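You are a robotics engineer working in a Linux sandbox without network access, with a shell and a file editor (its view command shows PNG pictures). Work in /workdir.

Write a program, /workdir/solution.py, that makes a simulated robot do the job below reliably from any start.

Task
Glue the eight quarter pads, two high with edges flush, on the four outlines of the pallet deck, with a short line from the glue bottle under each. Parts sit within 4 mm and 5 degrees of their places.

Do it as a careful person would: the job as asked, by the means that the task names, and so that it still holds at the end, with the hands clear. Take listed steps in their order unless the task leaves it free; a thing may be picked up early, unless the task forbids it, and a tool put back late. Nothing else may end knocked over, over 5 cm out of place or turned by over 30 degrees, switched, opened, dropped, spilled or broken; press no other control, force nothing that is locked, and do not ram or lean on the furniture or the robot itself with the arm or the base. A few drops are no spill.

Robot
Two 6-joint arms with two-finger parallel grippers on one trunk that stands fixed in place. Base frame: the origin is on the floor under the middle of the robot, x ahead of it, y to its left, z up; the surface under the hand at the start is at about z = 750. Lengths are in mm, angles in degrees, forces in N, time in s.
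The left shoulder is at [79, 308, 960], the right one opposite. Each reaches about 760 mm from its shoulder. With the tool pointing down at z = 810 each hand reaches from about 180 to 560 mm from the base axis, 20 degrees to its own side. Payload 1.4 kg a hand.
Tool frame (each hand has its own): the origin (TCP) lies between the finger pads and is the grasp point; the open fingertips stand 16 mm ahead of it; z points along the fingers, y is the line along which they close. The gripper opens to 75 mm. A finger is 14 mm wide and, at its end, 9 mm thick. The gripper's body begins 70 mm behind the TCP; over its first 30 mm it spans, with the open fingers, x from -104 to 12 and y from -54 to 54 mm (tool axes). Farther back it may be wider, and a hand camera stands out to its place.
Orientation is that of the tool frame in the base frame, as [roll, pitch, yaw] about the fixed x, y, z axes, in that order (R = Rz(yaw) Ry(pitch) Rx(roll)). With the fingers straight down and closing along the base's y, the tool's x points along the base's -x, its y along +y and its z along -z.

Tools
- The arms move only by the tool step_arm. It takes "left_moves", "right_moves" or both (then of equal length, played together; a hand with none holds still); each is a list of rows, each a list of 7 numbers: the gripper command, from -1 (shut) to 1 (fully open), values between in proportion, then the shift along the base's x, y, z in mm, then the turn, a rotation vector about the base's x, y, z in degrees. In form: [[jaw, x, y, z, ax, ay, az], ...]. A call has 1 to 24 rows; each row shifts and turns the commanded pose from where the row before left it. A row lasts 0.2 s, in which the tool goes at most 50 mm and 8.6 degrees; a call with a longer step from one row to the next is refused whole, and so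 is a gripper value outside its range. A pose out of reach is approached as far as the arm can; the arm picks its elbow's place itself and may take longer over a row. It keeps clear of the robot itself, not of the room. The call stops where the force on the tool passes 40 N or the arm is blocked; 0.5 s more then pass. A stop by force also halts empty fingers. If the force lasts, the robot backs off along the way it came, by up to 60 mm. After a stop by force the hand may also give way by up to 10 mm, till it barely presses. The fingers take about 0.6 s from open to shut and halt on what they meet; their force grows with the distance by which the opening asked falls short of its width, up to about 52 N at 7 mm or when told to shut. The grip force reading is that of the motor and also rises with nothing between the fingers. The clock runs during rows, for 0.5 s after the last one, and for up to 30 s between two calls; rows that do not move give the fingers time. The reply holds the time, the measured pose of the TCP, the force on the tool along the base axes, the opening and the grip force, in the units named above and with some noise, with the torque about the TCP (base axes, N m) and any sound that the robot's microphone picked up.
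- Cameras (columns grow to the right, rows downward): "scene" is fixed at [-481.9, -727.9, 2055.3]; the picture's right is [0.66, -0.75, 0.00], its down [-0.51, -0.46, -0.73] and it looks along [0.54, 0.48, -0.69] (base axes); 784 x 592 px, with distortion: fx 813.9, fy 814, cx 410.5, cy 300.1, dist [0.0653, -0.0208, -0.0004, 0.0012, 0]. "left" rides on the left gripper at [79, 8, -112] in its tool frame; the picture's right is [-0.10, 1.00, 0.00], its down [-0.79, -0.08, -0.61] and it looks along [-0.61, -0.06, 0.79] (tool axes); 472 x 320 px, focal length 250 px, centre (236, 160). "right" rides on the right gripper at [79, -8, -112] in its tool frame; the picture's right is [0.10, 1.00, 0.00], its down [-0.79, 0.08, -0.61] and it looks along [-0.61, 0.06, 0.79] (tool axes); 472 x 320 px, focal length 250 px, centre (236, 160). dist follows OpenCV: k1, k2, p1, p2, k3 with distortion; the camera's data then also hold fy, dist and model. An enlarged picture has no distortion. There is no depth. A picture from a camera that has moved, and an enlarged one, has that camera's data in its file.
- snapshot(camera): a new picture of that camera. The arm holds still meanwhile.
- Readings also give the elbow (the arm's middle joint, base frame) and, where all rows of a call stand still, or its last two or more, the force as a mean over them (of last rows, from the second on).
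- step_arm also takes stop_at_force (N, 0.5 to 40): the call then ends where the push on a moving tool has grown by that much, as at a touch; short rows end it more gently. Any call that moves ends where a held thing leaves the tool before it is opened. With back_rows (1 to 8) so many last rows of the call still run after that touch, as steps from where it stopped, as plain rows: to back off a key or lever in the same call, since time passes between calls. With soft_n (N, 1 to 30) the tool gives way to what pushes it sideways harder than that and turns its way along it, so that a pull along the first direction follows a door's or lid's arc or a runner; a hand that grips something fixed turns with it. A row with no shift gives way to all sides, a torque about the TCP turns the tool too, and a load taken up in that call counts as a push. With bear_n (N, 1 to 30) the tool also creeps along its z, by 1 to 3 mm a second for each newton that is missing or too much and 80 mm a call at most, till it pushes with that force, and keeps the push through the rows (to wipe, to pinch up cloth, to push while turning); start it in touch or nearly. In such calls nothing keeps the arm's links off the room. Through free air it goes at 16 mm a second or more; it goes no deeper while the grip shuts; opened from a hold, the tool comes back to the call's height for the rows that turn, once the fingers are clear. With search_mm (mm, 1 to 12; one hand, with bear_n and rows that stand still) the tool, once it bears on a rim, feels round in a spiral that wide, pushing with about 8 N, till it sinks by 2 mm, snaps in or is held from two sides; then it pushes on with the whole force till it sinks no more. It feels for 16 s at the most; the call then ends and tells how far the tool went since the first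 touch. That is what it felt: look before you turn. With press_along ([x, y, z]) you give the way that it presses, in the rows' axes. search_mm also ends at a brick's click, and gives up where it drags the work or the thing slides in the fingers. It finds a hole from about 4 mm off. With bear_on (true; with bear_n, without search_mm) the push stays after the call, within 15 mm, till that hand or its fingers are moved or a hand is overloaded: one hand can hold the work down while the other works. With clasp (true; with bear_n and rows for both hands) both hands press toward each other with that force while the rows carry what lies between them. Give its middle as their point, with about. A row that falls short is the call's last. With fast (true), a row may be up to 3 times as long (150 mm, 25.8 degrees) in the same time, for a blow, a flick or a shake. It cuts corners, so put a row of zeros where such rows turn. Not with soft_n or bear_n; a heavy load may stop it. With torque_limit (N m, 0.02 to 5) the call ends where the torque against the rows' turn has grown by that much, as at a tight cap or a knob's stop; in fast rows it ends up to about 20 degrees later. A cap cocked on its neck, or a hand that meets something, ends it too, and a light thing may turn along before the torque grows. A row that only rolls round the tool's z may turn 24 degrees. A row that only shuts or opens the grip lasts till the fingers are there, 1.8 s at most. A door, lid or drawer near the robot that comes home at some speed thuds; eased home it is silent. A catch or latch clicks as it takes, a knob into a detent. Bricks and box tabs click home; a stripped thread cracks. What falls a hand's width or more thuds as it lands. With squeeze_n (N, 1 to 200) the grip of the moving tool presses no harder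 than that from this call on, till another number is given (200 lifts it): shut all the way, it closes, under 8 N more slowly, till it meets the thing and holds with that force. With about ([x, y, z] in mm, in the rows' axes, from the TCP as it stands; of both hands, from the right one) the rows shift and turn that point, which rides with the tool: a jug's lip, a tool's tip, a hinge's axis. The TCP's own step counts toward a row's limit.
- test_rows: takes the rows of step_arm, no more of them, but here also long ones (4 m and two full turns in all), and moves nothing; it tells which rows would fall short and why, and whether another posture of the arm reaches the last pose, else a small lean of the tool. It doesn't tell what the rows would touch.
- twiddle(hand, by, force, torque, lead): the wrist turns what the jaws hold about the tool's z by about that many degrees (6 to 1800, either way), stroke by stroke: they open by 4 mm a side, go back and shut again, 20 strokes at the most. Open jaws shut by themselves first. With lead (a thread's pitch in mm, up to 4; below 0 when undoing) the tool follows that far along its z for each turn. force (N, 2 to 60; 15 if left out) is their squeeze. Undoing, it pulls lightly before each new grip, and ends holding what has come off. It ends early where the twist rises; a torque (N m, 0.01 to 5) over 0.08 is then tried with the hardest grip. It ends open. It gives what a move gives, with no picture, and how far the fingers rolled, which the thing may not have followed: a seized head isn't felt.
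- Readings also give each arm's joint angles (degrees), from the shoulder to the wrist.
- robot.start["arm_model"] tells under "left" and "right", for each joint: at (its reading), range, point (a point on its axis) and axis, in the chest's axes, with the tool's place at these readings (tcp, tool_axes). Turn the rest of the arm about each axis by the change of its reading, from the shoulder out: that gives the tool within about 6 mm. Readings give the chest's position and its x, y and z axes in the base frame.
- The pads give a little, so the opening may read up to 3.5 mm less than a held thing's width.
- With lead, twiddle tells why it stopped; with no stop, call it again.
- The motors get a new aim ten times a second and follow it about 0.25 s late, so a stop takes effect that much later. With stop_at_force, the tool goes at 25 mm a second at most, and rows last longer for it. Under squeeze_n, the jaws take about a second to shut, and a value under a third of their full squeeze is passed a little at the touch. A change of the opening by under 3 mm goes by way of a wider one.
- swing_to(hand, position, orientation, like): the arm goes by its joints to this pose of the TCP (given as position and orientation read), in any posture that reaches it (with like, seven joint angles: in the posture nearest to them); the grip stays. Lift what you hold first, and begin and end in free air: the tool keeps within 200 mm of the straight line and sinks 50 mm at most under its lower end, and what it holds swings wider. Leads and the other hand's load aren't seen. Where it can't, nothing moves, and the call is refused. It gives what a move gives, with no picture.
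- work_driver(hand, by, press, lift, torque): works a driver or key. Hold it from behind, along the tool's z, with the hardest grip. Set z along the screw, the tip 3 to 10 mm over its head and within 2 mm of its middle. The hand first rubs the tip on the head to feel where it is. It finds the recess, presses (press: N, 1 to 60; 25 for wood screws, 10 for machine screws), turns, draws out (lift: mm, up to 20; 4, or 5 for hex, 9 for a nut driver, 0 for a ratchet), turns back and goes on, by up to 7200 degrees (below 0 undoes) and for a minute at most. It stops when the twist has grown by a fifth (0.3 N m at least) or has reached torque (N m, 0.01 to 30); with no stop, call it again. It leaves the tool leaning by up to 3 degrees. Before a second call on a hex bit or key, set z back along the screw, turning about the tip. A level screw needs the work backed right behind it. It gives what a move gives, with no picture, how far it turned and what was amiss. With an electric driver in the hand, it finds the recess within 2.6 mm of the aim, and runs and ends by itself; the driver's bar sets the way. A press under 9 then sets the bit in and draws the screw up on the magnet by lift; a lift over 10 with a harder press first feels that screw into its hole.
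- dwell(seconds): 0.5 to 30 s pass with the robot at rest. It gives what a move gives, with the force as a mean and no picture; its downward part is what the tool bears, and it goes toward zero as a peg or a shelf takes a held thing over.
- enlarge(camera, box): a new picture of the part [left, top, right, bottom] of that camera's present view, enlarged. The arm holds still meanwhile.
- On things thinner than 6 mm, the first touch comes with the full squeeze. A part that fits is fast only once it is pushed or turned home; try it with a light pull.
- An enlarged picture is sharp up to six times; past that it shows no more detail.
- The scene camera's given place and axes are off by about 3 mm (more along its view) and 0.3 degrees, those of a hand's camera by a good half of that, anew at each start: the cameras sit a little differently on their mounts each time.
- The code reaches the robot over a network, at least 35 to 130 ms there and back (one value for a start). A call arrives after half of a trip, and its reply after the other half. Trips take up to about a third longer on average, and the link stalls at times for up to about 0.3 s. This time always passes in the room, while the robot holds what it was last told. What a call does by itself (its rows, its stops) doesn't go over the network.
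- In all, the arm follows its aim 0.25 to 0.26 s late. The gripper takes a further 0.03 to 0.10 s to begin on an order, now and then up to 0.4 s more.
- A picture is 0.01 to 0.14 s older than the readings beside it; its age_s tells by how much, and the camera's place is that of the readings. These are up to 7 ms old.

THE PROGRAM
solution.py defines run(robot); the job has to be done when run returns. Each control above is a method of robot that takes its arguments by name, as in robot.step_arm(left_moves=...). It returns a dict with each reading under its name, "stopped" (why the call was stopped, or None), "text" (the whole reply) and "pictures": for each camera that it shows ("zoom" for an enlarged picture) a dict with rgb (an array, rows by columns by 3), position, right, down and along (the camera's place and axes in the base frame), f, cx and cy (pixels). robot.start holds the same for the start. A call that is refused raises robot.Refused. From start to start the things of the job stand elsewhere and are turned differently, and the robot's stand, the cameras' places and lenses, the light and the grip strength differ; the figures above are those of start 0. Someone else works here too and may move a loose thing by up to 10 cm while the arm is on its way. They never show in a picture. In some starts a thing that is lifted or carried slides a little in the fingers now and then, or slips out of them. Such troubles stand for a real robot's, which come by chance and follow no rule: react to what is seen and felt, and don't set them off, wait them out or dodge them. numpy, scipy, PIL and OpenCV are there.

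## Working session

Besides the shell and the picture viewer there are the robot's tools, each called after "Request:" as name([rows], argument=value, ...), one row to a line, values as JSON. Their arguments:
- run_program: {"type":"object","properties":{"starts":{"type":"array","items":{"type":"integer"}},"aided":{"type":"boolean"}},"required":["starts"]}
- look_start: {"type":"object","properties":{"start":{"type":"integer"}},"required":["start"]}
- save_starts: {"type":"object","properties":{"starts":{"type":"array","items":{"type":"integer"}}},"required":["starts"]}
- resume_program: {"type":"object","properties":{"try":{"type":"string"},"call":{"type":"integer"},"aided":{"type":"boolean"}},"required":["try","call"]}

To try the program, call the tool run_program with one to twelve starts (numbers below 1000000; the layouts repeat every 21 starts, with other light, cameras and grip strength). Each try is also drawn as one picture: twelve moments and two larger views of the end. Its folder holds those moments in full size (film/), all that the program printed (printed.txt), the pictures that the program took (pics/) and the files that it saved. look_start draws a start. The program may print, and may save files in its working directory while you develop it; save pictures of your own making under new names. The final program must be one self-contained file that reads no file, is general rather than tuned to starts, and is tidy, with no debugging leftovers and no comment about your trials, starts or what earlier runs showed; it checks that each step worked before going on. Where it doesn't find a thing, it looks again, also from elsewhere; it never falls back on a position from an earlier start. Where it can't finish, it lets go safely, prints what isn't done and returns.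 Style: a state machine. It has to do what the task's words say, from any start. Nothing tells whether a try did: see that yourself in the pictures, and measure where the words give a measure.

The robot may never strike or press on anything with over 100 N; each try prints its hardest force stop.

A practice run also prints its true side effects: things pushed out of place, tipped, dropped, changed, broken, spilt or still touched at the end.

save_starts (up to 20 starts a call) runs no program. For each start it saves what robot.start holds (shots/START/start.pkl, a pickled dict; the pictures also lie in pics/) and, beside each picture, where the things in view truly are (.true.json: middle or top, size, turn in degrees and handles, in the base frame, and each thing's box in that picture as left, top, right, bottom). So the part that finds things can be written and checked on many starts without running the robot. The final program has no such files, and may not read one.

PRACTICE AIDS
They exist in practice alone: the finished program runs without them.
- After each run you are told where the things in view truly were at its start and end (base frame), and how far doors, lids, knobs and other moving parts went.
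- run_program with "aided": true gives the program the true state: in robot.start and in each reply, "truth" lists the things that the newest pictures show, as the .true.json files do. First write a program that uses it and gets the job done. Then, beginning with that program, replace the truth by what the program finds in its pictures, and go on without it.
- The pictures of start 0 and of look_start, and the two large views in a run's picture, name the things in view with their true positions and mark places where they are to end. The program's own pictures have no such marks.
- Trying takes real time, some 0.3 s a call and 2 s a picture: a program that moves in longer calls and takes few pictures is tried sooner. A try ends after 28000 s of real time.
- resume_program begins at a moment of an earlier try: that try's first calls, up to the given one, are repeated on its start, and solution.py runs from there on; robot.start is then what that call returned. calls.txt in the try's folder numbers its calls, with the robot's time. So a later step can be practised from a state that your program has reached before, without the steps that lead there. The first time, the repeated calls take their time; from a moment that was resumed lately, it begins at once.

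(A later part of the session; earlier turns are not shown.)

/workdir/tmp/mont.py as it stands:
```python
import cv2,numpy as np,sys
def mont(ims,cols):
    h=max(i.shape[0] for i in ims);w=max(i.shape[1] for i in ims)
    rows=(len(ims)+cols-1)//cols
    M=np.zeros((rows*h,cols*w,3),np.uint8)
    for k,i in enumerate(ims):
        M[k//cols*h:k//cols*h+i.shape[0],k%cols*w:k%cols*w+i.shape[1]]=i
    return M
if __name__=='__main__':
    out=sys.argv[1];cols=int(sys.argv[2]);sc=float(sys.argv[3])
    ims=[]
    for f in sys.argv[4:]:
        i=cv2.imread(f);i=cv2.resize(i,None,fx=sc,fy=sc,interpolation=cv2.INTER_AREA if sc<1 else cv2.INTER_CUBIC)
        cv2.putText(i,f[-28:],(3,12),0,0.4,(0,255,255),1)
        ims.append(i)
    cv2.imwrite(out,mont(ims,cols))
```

```bash
mkdir -p /workdir/dev; cd /workdir/dev; cat > lib0.py <<'E'
import numpy as np, pickle, time, math
from scipy.spatial.transform import Rotation as Rot
np.set_printoptions(precision=2,suppress=True,linewidth=170)
SIDE={'left':1,'right':-1}
LO=np.array([-148,-88,2,-88,2,-118.]);HI=np.array([173,118,175,88,178,118.])
def rx(a): c,s=math.cos(math.radians(a)),math.sin(math.radians(a)); return np.array([[1,0,0],[0,c,-s],[0,s,c]])
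def ry(a): c,s=math.cos(math.radians(a)),math.sin(math.radians(a)); return np.array([[c,0,s],[0,1,0],[-s,0,c]])
def rz(a): c,s=math.cos(math.radians(a)),math.sin(math.radians(a)); return np.array([[c,-s,0],[s,c,0],[0,0,1]])
def T(R=None,p=(0,0,0)):
    M=np.eye(4)
    if R is not None: M[:3,:3]=R
    M[:3,3]=p; return M
inv=np.linalg.inv
DOWN=np.diag([-1.,1,-1])
def fk(h,q,pts=False):
    s=SIDE[h]
    R=rz(-s*q[0]);p=np.array([60,300*s,960.])+R@[20,0,0];P=[p]
    R=R@ry(q[1]);p=p+R@[0,0,264];P.append(p)
    R=R@ry(q[2]-90);p=p+R@[245,0,60];P.append(p)
    R=R@ry(q[3]-90);p=p+R@[0,0,-74];P.append(p)
    R=R@rx(s*(q[4]-90))@rz(s*q[5])@DOWN;p=p+R@[44,0,166.3];P.append(p)
    return (T(R,p),P) if pts else T(R,p)
FA=math.hypot(245,60);FB=math.degrees(math.atan2(60,245))
def ik(h,M):
    s=SIDE[h];R=M[:3,:3]
    W=M[:3,3]-R@[44,0,166.3]-[60,300*s,960]
    az=math.degrees(math.atan2(W[1],W[0]))
    Rl=rz(-az)@R@DOWN
    b,a,c=Rot.from_matrix(Rl).as_euler('YXZ',degrees=True)
    u=math.hypot(W[0],W[1])-20+74*math.sin(math.radians(b));v=W[2]+74*math.cos(math.radians(b))
    d=math.hypot(u,v)
    if d>=264+FA or d<30: return None
    al=math.degrees(math.acos((264**2+d*d-FA*FA)/(2*264*d)))
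    inner=math.degrees(math.acos((264**2+FA*FA-d*d)/(2*264*FA)))
    q2=math.degrees(math.atan2(u,v))-al
    q3=180-inner+FB
    q4=b-q2-(q3-90)+90
    return np.array([-s*az,q2,q3,q4,90+s*a,s*c])
def margin(q):
    if q is None: return -99
    lo=LO.copy();lo[2]=FB
    return min((q-lo).min(),(HI-q).min())
def pose(r,h): return T(Rot.from_euler('xyz',r[h+'_orientation'],degrees=True).as_matrix(),r[h+'_position'])
def joints(r,h): return np.delete(np.array(r[h+'_joint angles']),2)
def tool(p,az,tilt=0,roll=0):
    """fingers lean towards heading az by tilt; camera on the opposite side"""
    return T(rz(az)@ry(-tilt)@rx(roll)@DOWN,p)
def campose(p): return T(np.array([p['right'],p['down'],p['along']]).T,p['position'])
class Bot:
    def __init__(s,robot):
        s.rb=robot;s.r=robot.start;s.log=[('start',{},robot.start)]
        s.cmd={h:pose(s.r,h) for h in SIDE};s.jaw={h:(1. if s.r[h+'_gripper_width']>70 else -1.) for h in SIDE}
    def call(s,name,**k):
        r=getattr(s.rb,name)(**k)
        if 'time_s' in r: s.r=r
        s.log.append((name,k,r));return r
    def save(s): pickle.dump(s.log,open('log.pkl','wb'))
    def rows(s,h,poses,hold=0,**k):
        out=[];c=s.cmd[h]
        for M in poses:
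            out.append([s.jaw[h],*(M[:3,3]-c[:3,3]),*Rot.from_matrix(M[:3,:3]@c[:3,:3].T).as_rotvec(degrees=True)]);c=M
        out+=[[s.jaw[h],0,0,0,0,0,0]]*hold
        for i in range(0,len(out),24):
            r=s.call('step_arm',**{h+'_moves':[[float(x) for x in o] for o in out[i:i+24]]},**k)
            if r['stopped']:
                print('STOP',r['stopped']);s.cmd[h]=pose(r,h);return r
        s.cmd[h]=c;return r
    def line(s,h,M,step=35,rot=7,hold=0,**k):
        c=s.cmd[h];rv=Rot.from_matrix(M[:3,:3]@c[:3,:3].T).as_rotvec();d=M[:3,3]-c[:3,3]
        n=max(1,math.ceil(max(np.linalg.norm(d)/step,np.degrees(np.linalg.norm(rv))/rot)))
        return s.rows(h,[T(Rot.from_rotvec(rv*i/n).as_matrix()@c[:3,:3],c[:3,3]+d*i/n) for i in range(1,n+1)],hold,**k)
    def shift(s,h,d,**k): return s.line(h,T(None,d)@s.cmd[h],**k)
    def grip(s,h,j,**k):
        s.jaw[h]=j;return s.rows(h,[],hold=2,**k)
    def snap(s,c): return s.call('snapshot',camera=c)['pictures'][c]
    def zoom(s,c,box): return s.call('enlarge',camera=c,box=[int(b) for b in box])['pictures']['zoom']
    def zoom_at(s,c,P,w=120):
        p=s.rb.start['pictures']['scene'];u=project(p,np.array([P]))[0]
        return s.zoom(c,[max(0,u[0]-w/2),max(0,u[1]-w*.375),min(784,u[0]+w/2),min(592,u[1]+w*.375)])
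    def show(s,h,tag=''):
        r=s.r;print(tag,r['time_s'],np.array(r[h+'_position']),'err',pose(r,h)[:3,3]-s.cmd[h][:3,3],'F',r.get(h+'_mean force',r[h+'_force']),'w',r[h+'_gripper_width'],r[h+'_grip_force'],joints(r,h))
def project(p,X,C=None):
    C=campose(p) if C is None else C
    x=(np.asarray(X)-C[:3,3])@C[:3,:3];u=x[:,0]/x[:,2];v=x[:,1]/x[:,2]
    if 'dist' in p:
        k1,k2,p1,p2,k3=p['dist'];r=u*u+v*v;f=1+k1*r+k2*r*r+k3*r**3
        u,v=u*f+2*p1*u*v+p2*(r+2*u*u),v*f+p1*(r+2*v*v)+2*p2*u*v
    return np.c_[u*p['f']+p['cx'],v*p.get('fy',p['f'])+p['cy']]
def truth(s):
    import json
    d={}
    for c in ['scene','left','right']:
        for t in json.load(open(f'/workdir/shots/{s}/pics/000_{c}.true.json'))['things']:
            d[(t['name'],tuple(t['centre']))]=t
    return list(d.values())
E
cat > reach.py <<'E'
from lib0 import *
st=pickle.load(open('/workdir/shots/4/start.pkl','rb'))
for h in SIDE:
    print(fk(h,joints(st,h))[:3,3],st[h+'_position'],ik(h,pose(st,h)),joints(st,h))
for s in range(20):
    out=[]
    for t in truth(s):
        if t['name']!='quarter pad': continue
        c=np.array(t['centre']);best=None
        for tilt in [0,10,-10,20,-20,30,-30,40,-40,50,-50]:
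            for h in SIDE:
                for az in (t['yaw'],t['yaw']+180):
                    for off in (0,-25,25):
                        q=ik(h,tool(c+rz(az)@[off,0,5],az,tilt))
                        if margin(q)>4 and q[2]>FB+15 and best is None: best=(h[0],tilt,off)
        if best is None or best[1]!=0:
            h=min(SIDE,key=lambda h:np.hypot(c[0]-60,c[1]-300*SIDE[h]))
            d=c[:2]-[60,300*SIDE[h]];rel=(t['yaw']-np.degrees(np.arctan2(d[1],d[0]))+90)%180-90
            out.append((int(np.linalg.norm(d)),int(rel),best))
    print(s,out)
E
python3 reach.py
```

```text
[156.72 548.56 997.33] [156.8, 548.4, 997.5] [-60.05   3.3   97.37  79.65  90.74 -59.74] [-60.1   3.3  97.4  79.6  90.7 -59.8]
[271.98   3.4  975.85] [272.1, 3.1, 976.0] [49.65 28.29 70.08 81.45 89.59 49.35] [49.7 28.3 70.1 81.4 89.6 49.4]
0 [(595, 14, ('l', 30, 0)), (661, -5, ('r', 40, -25)), (574, 85, None)]
1 [(559, -83, None), (612, 66, None)]
2 [(556, -56, ('l', 20, -25)), (607, -16, ('r', 30, 0)), (555, 20, ('l', 20, 0))]
3 [(611, 75, None), (662, 64, None), (634, 13, ('l', 40, 0))]
4 [(586, -43, ('l', 30, 0)), (596, -42, ('l', 30, -25))]
5 [(514, 34, ('r', 10, 0)), (693, 16, ('l', 50, -25)), (579, 67, ('l', 50, 0))]
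6 [(603, 53, ('r', 40, -25)), (690, 51, None), (562, 74, None)]
7 [(560, 56, ('l', 20, -25))]
8 [(560, 44, ('l', 20, -25)), (622, -57, None), (619, 3, ('l', 30, -25))]
9 [(554, -1, ('l', 20, 0))]
10 [(596, 76, None), (609, -20, ('r', 30, -25)), (640, 51, None)]
11 [(546, -59, ('l', -10, 25)), (640, 73, None)]
12 [(521, 38, ('r', 10, 0)), (609, -77, None), (715, 19, None), (639, -54, None)]
13 [(548, 21, ('r', 10, -25)), (596, 69, None)]
14 [(583, -30, ('r', 20, -25)), (558, 24, ('r', 20, 0)), (580, -59, ('l', -20, 0))]
15 [(619, 64, None), (626, -75, None), (590, 55, ('l', 40, 0))]
16 [(587, 64, ('r', -40, 0)), (578, -73, None)]
17 [(702, 42, None), (546, 76, ('r', -20, 0))]
18 [(614, -44, ('l', 40, 0)), (725, 60, None)]
19 [(597, 49, ('r', 40, 0)), (604, 34, ('r', 30, -25)), (545, 88, None)]
```

```bash
cd /workdir; cat > solution.py <<'E'
import sys; sys.path.insert(0,'/workdir/dev')
from lib0 import *
def run(robot):
    b=Bot(robot)
    deck=[t for t in robot.start['truth'] if t['name']=='pallet deck'][0]
    c=np.array(deck['centre'])
    b.line('right',tool([250,-400,1000],-20))
    h='left'
    poses=[(0,30,930,0,0),(-60,30,900,0,0),(-60,30,860,0,0),(-60,30,900,0,0),(-60,30,900,0,20),(-60,30,900,0,-20),(0,60,900,-90,0),(-60,90,860,-90,0),(60,90,860,-90,0),(60,-60,860,-90,0),(-60,-60,860,-90,0),(-60,-60,860,-90,20),(-60,-60,860,-90,-20),(0,0,900,-45,0),(0,0,900,-45,30),(0,0,900,-45,50),(-30,0,900,0,0),(-30,0,900,45,0),(-30,-30,900,75,0),(-30,0,900,0,0),(0,30,930,0,0)]
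    for x,y,z,az,t in poses:
        M=tool([c[0]+x,c[1]+y,z],az,t)
        if margin(ik(h,M))<2: print('skip',x,y,z,az,t);continue
        b.line(h,M,hold=1);b.show(h);b.snap(h)
        if z==900: b.zoom_at('scene',M[:3,3]-M[:3,2]*80,260)
    b.grip(h,-1);b.grip(h,-1);b.show(h);b.snap(h);b.zoom_at('scene',M[:3,3]-M[:3,2]*80,260)
    b.save()
E
```

```text
(no output)
```

Request:
run_program(starts=[1,14], aided=true)

```text
start 1: the program ran to its end; ended at 48 s after 59 calls; force stops 0; side effects: none; picture: runs/005_start1/film.png
truly, at the start (base frame, mm): quarter pad middle [310.0, -164.0, 765.0], turned -19.0 degrees; quarter pad middle [299.0, 409.0, 765.0], turned -85.0 degrees; quarter pad middle [423.0, -177.0, 765.0], turned -88.0 degrees; quarter pad middle [377.0, 374.0, 765.0], turned -86.0 degrees; quarter pad middle [534.0, -126.0, 765.0], turned -118.0 degrees; quarter pad middle [619.0, 269.0, 765.0], turned -87.0 degrees; quarter pad middle [637.0, -94.0, 765.0], turned 86.0 degrees; quarter pad middle [497.0, 416.0, 765.0], turned 115.0 degrees; short wall middle [314.0, 655.0, 808.0], turned -90.0 degrees; short wall middle [347.0, 655.0, 808.0], turned -90.0 degrees; white divider middle [380.0, 655.0, 800.0], turned -90.0 degrees; long wall middle [413.0, 655.0, 808.0], turned -90.0 degrees; long wall middle [446.0, 655.0, 808.0], turned -90.0 degrees; corner post middle [545.0, 590.0, 821.0], turned 180.0 degrees; corner protector middle [445.0, -452.0, 830.0], turned 10.0 degrees; pallet deck middle [415.0, 120.0, 765.0], turned -90.0 degrees
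truly, at the end (base frame, mm): quarter pad middle [310.0, -164.0, 765.0], turned -19.0 degrees; quarter pad middle [299.0, 409.0, 765.0], turned -85.0 degrees; quarter pad middle [423.0, -177.0, 765.0], turned -88.0 degrees; quarter pad middle [377.0, 374.0, 765.0], turned -86.0 degrees; quarter pad middle [534.0, -126.0, 765.0], turned -118.0 degrees; quarter pad middle [619.0, 269.0, 765.0], turned -87.0 degrees; quarter pad middle [637.0, -94.0, 765.0], turned 86.0 degrees; quarter pad middle [497.0, 416.0, 765.0], turned 115.0 degrees; pallet deck middle [415.0, 120.0, 765.0], turned -90.0 degrees; foam-tipped glue bottle middle [595.0, 30.0, 839.0], turned -90.0 degrees; corner protector middle [445.0, -452.0, 830.0], turned 10.0 degrees; skew-cut single-ply offcut middle [572.0, -642.0, 925.0], turned 51.0 degrees; corner protector middle [622.0, -516.0, 830.0], turned 29.0 degrees
 4.6 [416.1 151.1 934.4] err [1.1 1.1 4.4] F [-4.2, 2.4, -1.9] w 74.9 0.1 [20.4 35.1 68.8 75.4 90.  20. ]
 5.9 [357.6 151.3 899.6] err [ 2.6  1.3 -0.4] F [3.8, -1.7, 0.7] w 74.9 0.0 [23.6 24.6 93.  62.9 90.  23.2]
 7.4 [359.4 148.9 867.8] err [ 4.4 -1.1  7.8] F [0.3, 1.0, 1.5] w 74.9 0.0 [23.8 26.1 98.1 55.1 89.9 23.4]
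 8.7 [354.3 151.3 894.6] err [-0.7  1.3 -5.4] F [1.5, -0.2, -1.4] w 74.9 0.0 [23.7 24.7 94.1 62.1 90.  23.3]
 10.4 [356.2 149.6 899.1] err [ 1.2 -0.4 -0.9] F [2.5, -1.0, -0.3] w 74.9 0.2 [ 28.    8.6 113.6  40.7  98.8  26.4]
 12.6 [354.9 148.9 902.6] err [-0.1 -1.1  2.6] F [-0.4, 0.5, 0.2] w 74.9 0.1 [21.2 41.2 72.3 84.5 83.5 20.2]
 16.4 [414.7 178.7 896.7] err [-0.3 -1.3 -3.3] F [4.3, -2.5, 0.5] w 74.9 0.0 [ 25.1  29.2  87.   64.7  90.2 -64.6]
 18.1 [355.  208.1 857.2] err [ 0.  -1.9 -2.8] F [2.8, -1.3, -0.3] w 74.9 0.0 [ 24.8  18.2 112.3  50.1  90.2 -64.8]
 19.8 [474.4 207.7 862.2] err [-0.6 -2.3  2.2] F [-5.1, 1.4, -0.5] w 74.9 0.1 [ 18.3  39.7  78.   61.6  90.3 -71.3]
 21.7 [478.2  59.3 865.1] err [ 3.2 -0.7  5.1] F [-6.5, 5.9, -0.3] w 74.9 0.2 [ 34.3  60.6  39.5  78.9  90.1 -56. ]
 23.4 [356.1  60.6 856.6] err [ 1.1  0.6 -3.4] F [4.5, -4.6, -0.5] w 74.9 0.1 [ 43.7  35.7  86.1  59.2  90.  -46.4]
 24.9 [354.8  59.2 857.3] err [-0.2 -0.8 -2.7] F [2.0, -2.6, -0.9] w 74.9 0.1 [ 37.5  23.9 103.3  41.1  74.5 -50.8]
 27.0 [356.2  59.4 863.6] err [ 1.2 -0.6  3.6] F [-3.3, 4.1, 0.1] w 74.9 0.1 [ 48.7  49.3  66.9  78.3 102.6 -39.9]
 29.5 [415.2 119.6 896.2] err [ 0.2 -0.4 -3.8] F [3.4, -2.9, 1.2] w 74.9 0.0 [ 28.9  41.   68.1  71.8  90.2 -16.9]
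 31.6 [414.1 118.  897.8] err [-0.9 -2.  -2.2] F [2.5, -1.4, -0.1] w 74.9 0.0 [ 25.1  14.7 108.8  29.1  80.4 -17.4]
 33.2 [415.2 118.6 897.6] err [ 0.2 -1.4 -2.4] F [3.9, -1.6, 0.3] w 74.9 0.1 [ 21.5   4.2 131.4  -2.3  72.5 -16.3]
 36.2 [384.1 118.6 902.1] err [-0.9 -1.4  2.1] F [-3.5, 1.9, -0.6] w 74.9 0.0 [26.2 31.8 81.5 66.1 89.8 25.7]
 38.7 [383.8 118.5 897.1] err [-1.2 -1.5 -2.9] F [3.2, -1.8, 0.0] w 74.9 0.1 [22.9 27.9 88.8 64.1 89.8 67. ]
 40.8 [384.8  91.1 896.8] err [-0.2  1.1 -3.2] F [2.3, -1.2, -0.5] w 74.9 0.0 [ 26.3  25.5  92.2  63.1  90.  101. ]
 44.0 [385.1 120.9 902. ] err [0.1 0.9 2. ] F [-1.5, 0.9, 0.7] w 74.9 0.0 [25.8 31.9 81.4 66.3 89.9 26.5]
 45.5 [413.8 148.7 932.4] err [-1.2 -1.3  2.4] F [-2.3, 1.0, -1.3] w 74.9 0.3 [20.8 34.8 69.7 74.9 90.  21.2]
 48.0 [414.1 148.7 932.4] err [-0.9 -1.3  2.4] F [-3.02, 1.1, -0.59] w 0.0 36.7 [20.8 35.  69.4 75.1 90.  21. ]

start 14: the program ran to its end; ended at 39 s after 52 calls; force stops 0; side effects: none; picture: runs/005_start14/film.png
truly, at the start (base frame, mm): quarter pad middle [323.0, -153.0, 765.0], turned -108.0 degrees; quarter pad middle [331.0, 416.0, 765.0], turned 67.0 degrees; quarter pad middle [448.0, -265.0, 765.0], turned 111.0 degrees; quarter pad middle [352.0, 291.0, 765.0], turned -39.0 degrees; quarter pad middle [643.0, -300.0, 765.0], turned 150.0 degrees; quarter pad middle [457.0, 436.0, 765.0], turned -138.0 degrees; quarter pad middle [606.0, -184.0, 765.0], turned 36.0 degrees; quarter pad middle [637.0, 361.0, 765.0], turned -53.0 degrees; pallet deck middle [415.0, 70.0, 765.0], turned -90.0 degrees; corner protector middle [445.0, -502.0, 830.0], turned 10.0 degrees; foam-tipped glue bottle middle [595.0, -20.0, 839.0], turned -90.0 degrees; corner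 protector middle [622.0, -566.0, 830.0], turned 29.0 degrees
truly, at the end (base frame, mm): quarter pad middle [323.0, -153.0, 765.0], turned -108.0 degrees; quarter pad middle [331.0, 416.0, 765.0], turned 67.0 degrees; quarter pad middle [448.0, -265.0, 765.0], turned 111.0 degrees; quarter pad middle [352.0, 291.0, 765.0], turned -39.0 degrees; quarter pad middle [643.0, -300.0, 765.0], turned 150.0 degrees; quarter pad middle [457.0, 436.0, 765.0], turned -138.0 degrees; quarter pad middle [606.0, -184.0, 765.0], turned 36.0 degrees; quarter pad middle [637.0, 361.0, 765.0], turned -53.0 degrees; pallet deck middle [415.0, 70.0, 765.0], turned -90.0 degrees; foam-tipped glue bottle middle [595.0, -20.0, 839.0], turned -90.0 degrees; corner protector middle [445.0, -502.0, 830.0], turned 10.0 degrees; leaflet middle [810.0, 179.0, 883.0], turned -89.0 degrees; skew-cut single-ply offcut middle [572.0, -692.0, 925.0], turned 51.0 degrees; corner protector middle [622.0, -566.0, 830.0], turned 29.0 degrees
 3.4 [412.2  98.7 933.3] err [-2.8 -1.3  3.3] F [-5.9, 1.9, -0.7] w 75.3 0.0 [26.9 40.7 60.1 79.2 89.8 26.9]
 4.6 [356.5  99.6 897.5] err [ 1.5 -0.4 -2.5] F [4.8, -1.4, 0.6] w 75.3 0.2 [30.4 29.5 86.3 64.6 89.8 30.3]
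 5.9 [356.1  99.3 866. ] err [ 1.1 -0.7  6. ] F [-0.2, 0.5, 2.2] w 75.3 0.0 [30.5 30.  92.6 56.3 89.8 30.3]
 7.1 [352.1 102.  891.5] err [-2.9  2.  -8.5] F [0.0, 0.7, -1.9] w 75.3 0.1 [30.4 29.5 87.8 63.9 89.8 30.3]
 8.6 [355.5 100.6 896.7] err [ 0.5  0.6 -3.3] F [3.6, -1.4, 0.6] w 75.3 0.1 [ 35.4  14.2 107.2  42.7 101.2  33.7]
skip -60 30 900 0 -20
 12.3 [413.7 128.  901.4] err [-1.3 -2.   1.4] F [-2.7, 0.6, 0.6] w 75.3 0.1 [ 31.4  32.8  80.   66.7  89.9 -58.5]
 13.8 [355.3 160.6 856.3] err [ 0.3  0.6 -3.7] F [3.7, -2.5, 0.3] w 75.3 0.1 [ 31.8  22.6 106.3  51.6  89.9 -58.2]
 15.5 [473.8 158.5 863.4] err [-1.2 -1.5  3.4] F [-8.0, 2.4, -0.5] w 75.3 0.0 [ 24.2  43.8  70.6  64.8  90.  -65.7]
skip 60 -60 860 -90 0
 17.5 [354.5   9.8 861.1] err [-0.5 -0.2  1.1] F [-2.6, 3.7, -1.5] w 75.3 0.0 [ 48.5  42.   74.2  63.3  89.7 -41.7]
 18.9 [354.4   8.8 856.3] err [-0.6 -1.2 -3.7] F [1.9, -3.1, -1.5] w 75.3 0.0 [ 43.4  30.   94.4  42.3  76.2 -44.9]
skip -60 -60 860 -90 -20
 21.3 [413.9  67.  903.5] err [-1.1 -3.   3.5] F [-2.0, -0.5, 0.2] w 75.3 0.0 [ 34.3  46.6  56.5  76.3  89.4 -11.3]
 23.3 [414.9  68.1 896.4] err [-0.1 -1.9 -3.6] F [5.0, -4.2, 1.7] w 75.3 0.1 [ 31.9  19.4 103.2  28.8  83.8 -11.5]
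 24.8 [415.4  67.6 896.7] err [ 0.4 -2.4 -3.3] F [5.6, -3.8, -1.2] w 75.3 0.0 [ 29.7   8.9 126.7  -3.7  78.4 -10.5]
 27.7 [383.6  69.4 902.6] err [-1.4 -0.6  2.6] F [-6.2, 3.6, -0.8] w 75.3 0.0 [32.3 37.5 72.2 69.7 90.4 31.6]
 30.1 [384.2  68.3 895.6] err [-0.8 -1.7 -4.4] F [3.8, -3.1, -0.1] w 75.3 0.1 [29.6 32.8 81.5 66.3 90.2 73.7]
 32.0 [386.8  40.6 895. ] err [ 1.8  0.6 -5. ] F [2.3, -1.6, -0.5] w 75.3 0.0 [ 32.8  31.4  83.8  65.5  90.2 107.8]
 35.1 [385.   69.5 902.2] err [ 0.  -0.5  2.2] F [-2.3, 1.1, -0.6] w 75.3 0.2 [32.  37.9 71.7 70.  90.  32.5]
 36.4 [413.9  97.9 932.8] err [-1.1 -2.1  2.8] F [-4.9, 2.6, -1.1] w 75.3 0.1 [27.  40.3 60.7 78.1 90.1 27.1]
 38.8 [414.   97.9 932.6] err [-1.  -2.1  2.6] F [-4.2, 1.9, -0.83] w 0.0 38.2 [27.  40.7 60.2 78.6 90.2 27.1]
```

```bash
cd /workdir; ls runs; cat runs/005*/printed.txt; python3 tmp/mont.py tmp/m.png 4 0.9 runs/005*/pics/*left.png;  python3 tmp/mont.py tmp/m2.png 4 0.55 runs/005*/pics/*zoom.png
```

```text
002_start1
003_start1
004_start1
005_start1
005_start14
 4.6 [416.1 151.1 934.4] err [1.1 1.1 4.4] F [-4.2, 2.4, -1.9] w 74.9 0.1 [20.4 35.1 68.8 75.4 90.  20. ]
 5.9 [357.6 151.3 899.6] err [ 2.6  1.3 -0.4] F [3.8, -1.7, 0.7] w 74.9 0.0 [23.6 24.6 93.  62.9 90.  23.2]
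 7.4 [359.4 148.9 867.8] err [ 4.4 -1.1  7.8] F [0.3, 1.0, 1.5] w 74.9 0.0 [23.8 26.1 98.1 55.1 89.9 23.4]
 8.7 [354.3 151.3 894.6] err [-0.7  1.3 -5.4] F [1.5, -0.2, -1.4] w 74.9 0.0 [23.7 24.7 94.1 62.1 90.  23.3]
 10.4 [356.2 149.6 899.1] err [ 1.2 -0.4 -0.9] F [2.5, -1.0, -0.3] w 74.9 0.2 [ 28.    8.6 113.6  40.7  98.8  26.4]
 12.6 [354.9 148.9 902.6] err [-0.1 -1.1  2.6] F [-0.4, 0.5, 0.2] w 74.9 0.1 [21.2 41.2 72.3 84.5 83.5 20.2]
 16.4 [414.7 178.7 896.7] err [-0.3 -1.3 -3.3] F [4.3, -2.5, 0.5] w 74.9 0.0 [ 25.1  29.2  87.   64.7  90.2 -64.6]
 18.1 [355.  208.1 857.2] err [ 0.  -1.9 -2.8] F [2.8, -1.3, -0.3] w 74.9 0.0 [ 24.8  18.2 112.3  50.1  90.2 -64.8]
 19.8 [474.4 207.7 862.2] err [-0.6 -2.3  2.2] F [-5.1, 1.4, -0.5] w 74.9 0.1 [ 18.3  39.7  78.   61.6  90.3 -71.3]
 21.7 [478.2  59.3 865.1] err [ 3.2 -0.7  5.1] F [-6.5, 5.9, -0.3] w 74.9 0.2 [ 34.3  60.6  39.5  78.9  90.1 -56. ]
 23.4 [356.1  60.6 856.6] err [ 1.1  0.6 -3.4] F [4.5, -4.6, -0.5] w 74.9 0.1 [ 43.7  35.7  86.1  59.2  90.  -46.4]
 24.9 [354.8  59.2 857.3] err [-0.2 -0.8 -2.7] F [2.0, -2.6, -0.9] w 74.9 0.1 [ 37.5  23.9 103.3  41.1  74.5 -50.8]
 27.0 [356.2  59.4 863.6] err [ 1.2 -0.6  3.6] F [-3.3, 4.1, 0.1] w 74.9 0.1 [ 48.7  49.3  66.9  78.3 102.6 -39.9]
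 29.5 [415.2 119.6 896.2] err [ 0.2 -0.4 -3.8] F [3.4, -2.9, 1.2] w 74.9 0.0 [ 28.9  41.   68.1  71.8  90.2 -16.9]
 31.6 [414.1 118.  897.8] err [-0.9 -2.  -2.2] F [2.5, -1.4, -0.1] w 74.9 0.0 [ 25.1  14.7 108.8  29.1  80.4 -17.4]
 33.2 [415.2 118.6 897.6] err [ 0.2 -1.4 -2.4] F [3.9, -1.6, 0.3] w 74.9 0.1 [ 21.5   4.2 131.4  -2.3  72.5 -16.3]
 36.2 [384.1 118.6 902.1] err [-0.9 -1.4  2.1] F [-3.5, 1.9, -0.6] w 74.9 0.0 [26.2 31.8 81.5 66.1 89.8 25.7]
 38.7 [383.8 118.5 897.1] err [-1.2 -1.5 -2.9] F [3.2, -1.8, 0.0] w 74.9 0.1 [22.9 27.9 88.8 64.1 89.8 67. ]
 40.8 [384.8  91.1 896.8] err [-0.2  1.1 -3.2] F [2.3, -1.2, -0.5] w 74.9 0.0 [ 26.3  25.5  92.2  63.1  90.  101. ]
 44.0 [385.1 120.9 902. ] err [0.1 0.9 2. ] F [-1.5, 0.9, 0.7] w 74.9 0.0 [25.8 31.9 81.4 66.3 89.9 26.5]
 45.5 [413.8 148.7 932.4] err [-1.2 -1.3  2.4] F [-2.3, 1.0, -1.3] w 74.9 0.3 [20.8 34.8 69.7 74.9 90.  21.2]
 48.0 [414.1 148.7 932.4] err [-0.9 -1.3  2.4] F [-3.02, 1.1, -0.59] w 0.0 36.7 [20.8 35.  69.4 75.1 90.  21. ]
 3.4 [412.2  98.7 933.3] err [-2.8 -1.3  3.3] F [-5.9, 1.9, -0.7] w 75.3 0.0 [26.9 40.7 60.1 79.2 89.8 26.9]
 4.6 [356.5  99.6 897.5] err [ 1.5 -0.4 -2.5] F [4.8, -1.4, 0.6] w 75.3 0.2 [30.4 29.5 86.3 64.6 89.8 30.3]
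 5.9 [356.1  99.3 866. ] err [ 1.1 -0.7  6. ] F [-0.2, 0.5, 2.2] w 75.3 0.0 [30.5 30.  92.6 56.3 89.8 30.3]
 7.1 [352.1 102.  891.5] err [-2.9  2.  -8.5] F [0.0, 0.7, -1.9] w 75.3 0.1 [30.4 29.5 87.8 63.9 89.8 30.3]
 8.6 [355.5 100.6 896.7] err [ 0.5  0.6 -3.3] F [3.6, -1.4, 0.6] w 75.3 0.1 [ 35.4  14.2 107.2  42.7 101.2  33.7]
skip -60 30 900 0 -20
 12.3 [413.7 128.  901.4] err [-1.3 -2.   1.4] F [-2.7, 0.6, 0.6] w 75.3 0.1 [ 31.4  32.8  80.   66.7  89.9 -58.5]
 13.8 [355.3 160.6 856.3] err [ 0.3  0.6 -3.7] F [3.7, -2.5, 0.3] w 75.3 0.1 [ 31.8  22.6 106.3  51.6  89.9 -58.2]
 15.5 [473.8 158.5 863.4] err [-1.2 -1.5  3.4] F [-8.0, 2.4, -0.5] w 75.3 0.0 [ 24.2  43.8  70.6  64.8  90.  -65.7]
skip 60 -60 860 -90 0
 17.5 [354.5   9.8 861.1] err [-0.5 -0.2  1.1] F [-2.6, 3.7, -1.5] w 75.3 0.0 [ 48.5  42.   74.2  63.3  89.7 -41.7]
 18.9 [354.4   8.8 856.3] err [-0.6 -1.2 -3.7] F [1.9, -3.1, -1.5] w 75.3 0.0 [ 43.4  30.   94.4  42.3  76.2 -44.9]
skip -60 -60 860 -90 -20
 21.3 [413.9  67.  903.5] err [-1.1 -3.   3.5] F [-2.0, -0.5, 0.2] w 75.3 0.0 [ 34.3  46.6  56.5  76.3  89.4 -11.3]
 23.3 [414.9  68.1 896.4] err [-0.1 -1.9 -3.6] F [5.0, -4.2, 1.7] w 75.3 0.1 [ 31.9  19.4 103.2  28.8  83.8 -11.5]
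 24.8 [415.4  67.6 896.7] err [ 0.4 -2.4 -3.3] F [5.6, -3.8, -1.2] w 75.3 0.0 [ 29.7   8.9 126.7  -3.7  78.4 -10.5]
 27.7 [383.6  69.4 902.6] err [-1.4 -0.6  2.6] F [-6.2, 3.6, -0.8] w 75.3 0.0 [32.3 37.5 72.2 69.7 90.4 31.6]
 30.1 [384.2  68.3 895.6] err [-0.8 -1.7 -4.4] F [3.8, -3.1, -0.1] w 75.3 0.1 [29.6 32.8 81.5 66.3 90.2 73.7]
 32.0 [386.8  40.6 895. ] err [ 1.8  0.6 -5. ] F [2.3, -1.6, -0.5] w 75.3 0.0 [ 32.8  31.4  83.8  65.5  90.2 107.8]
 35.1 [385.   69.5 902.2] err [ 0.  -0.5  2.2] F [-2.3, 1.1, -0.6] w 75.3 0.2 [32.  37.9 71.7 70.  90.  32.5]
 36.4 [413.9  97.9 932.8] err [-1.1 -2.1  2.8] F [-4.9, 2.6, -1.1] w 75.3 0.1 [27.  40.3 60.7 78.1 90.1 27.1]
 38.8 [414.   97.9 932.6] err [-1.  -2.1  2.6] F [-4.2, 1.9, -0.83] w 0.0 38.2 [27.  40.7 60.2 78.6 90.2 27.1]
```

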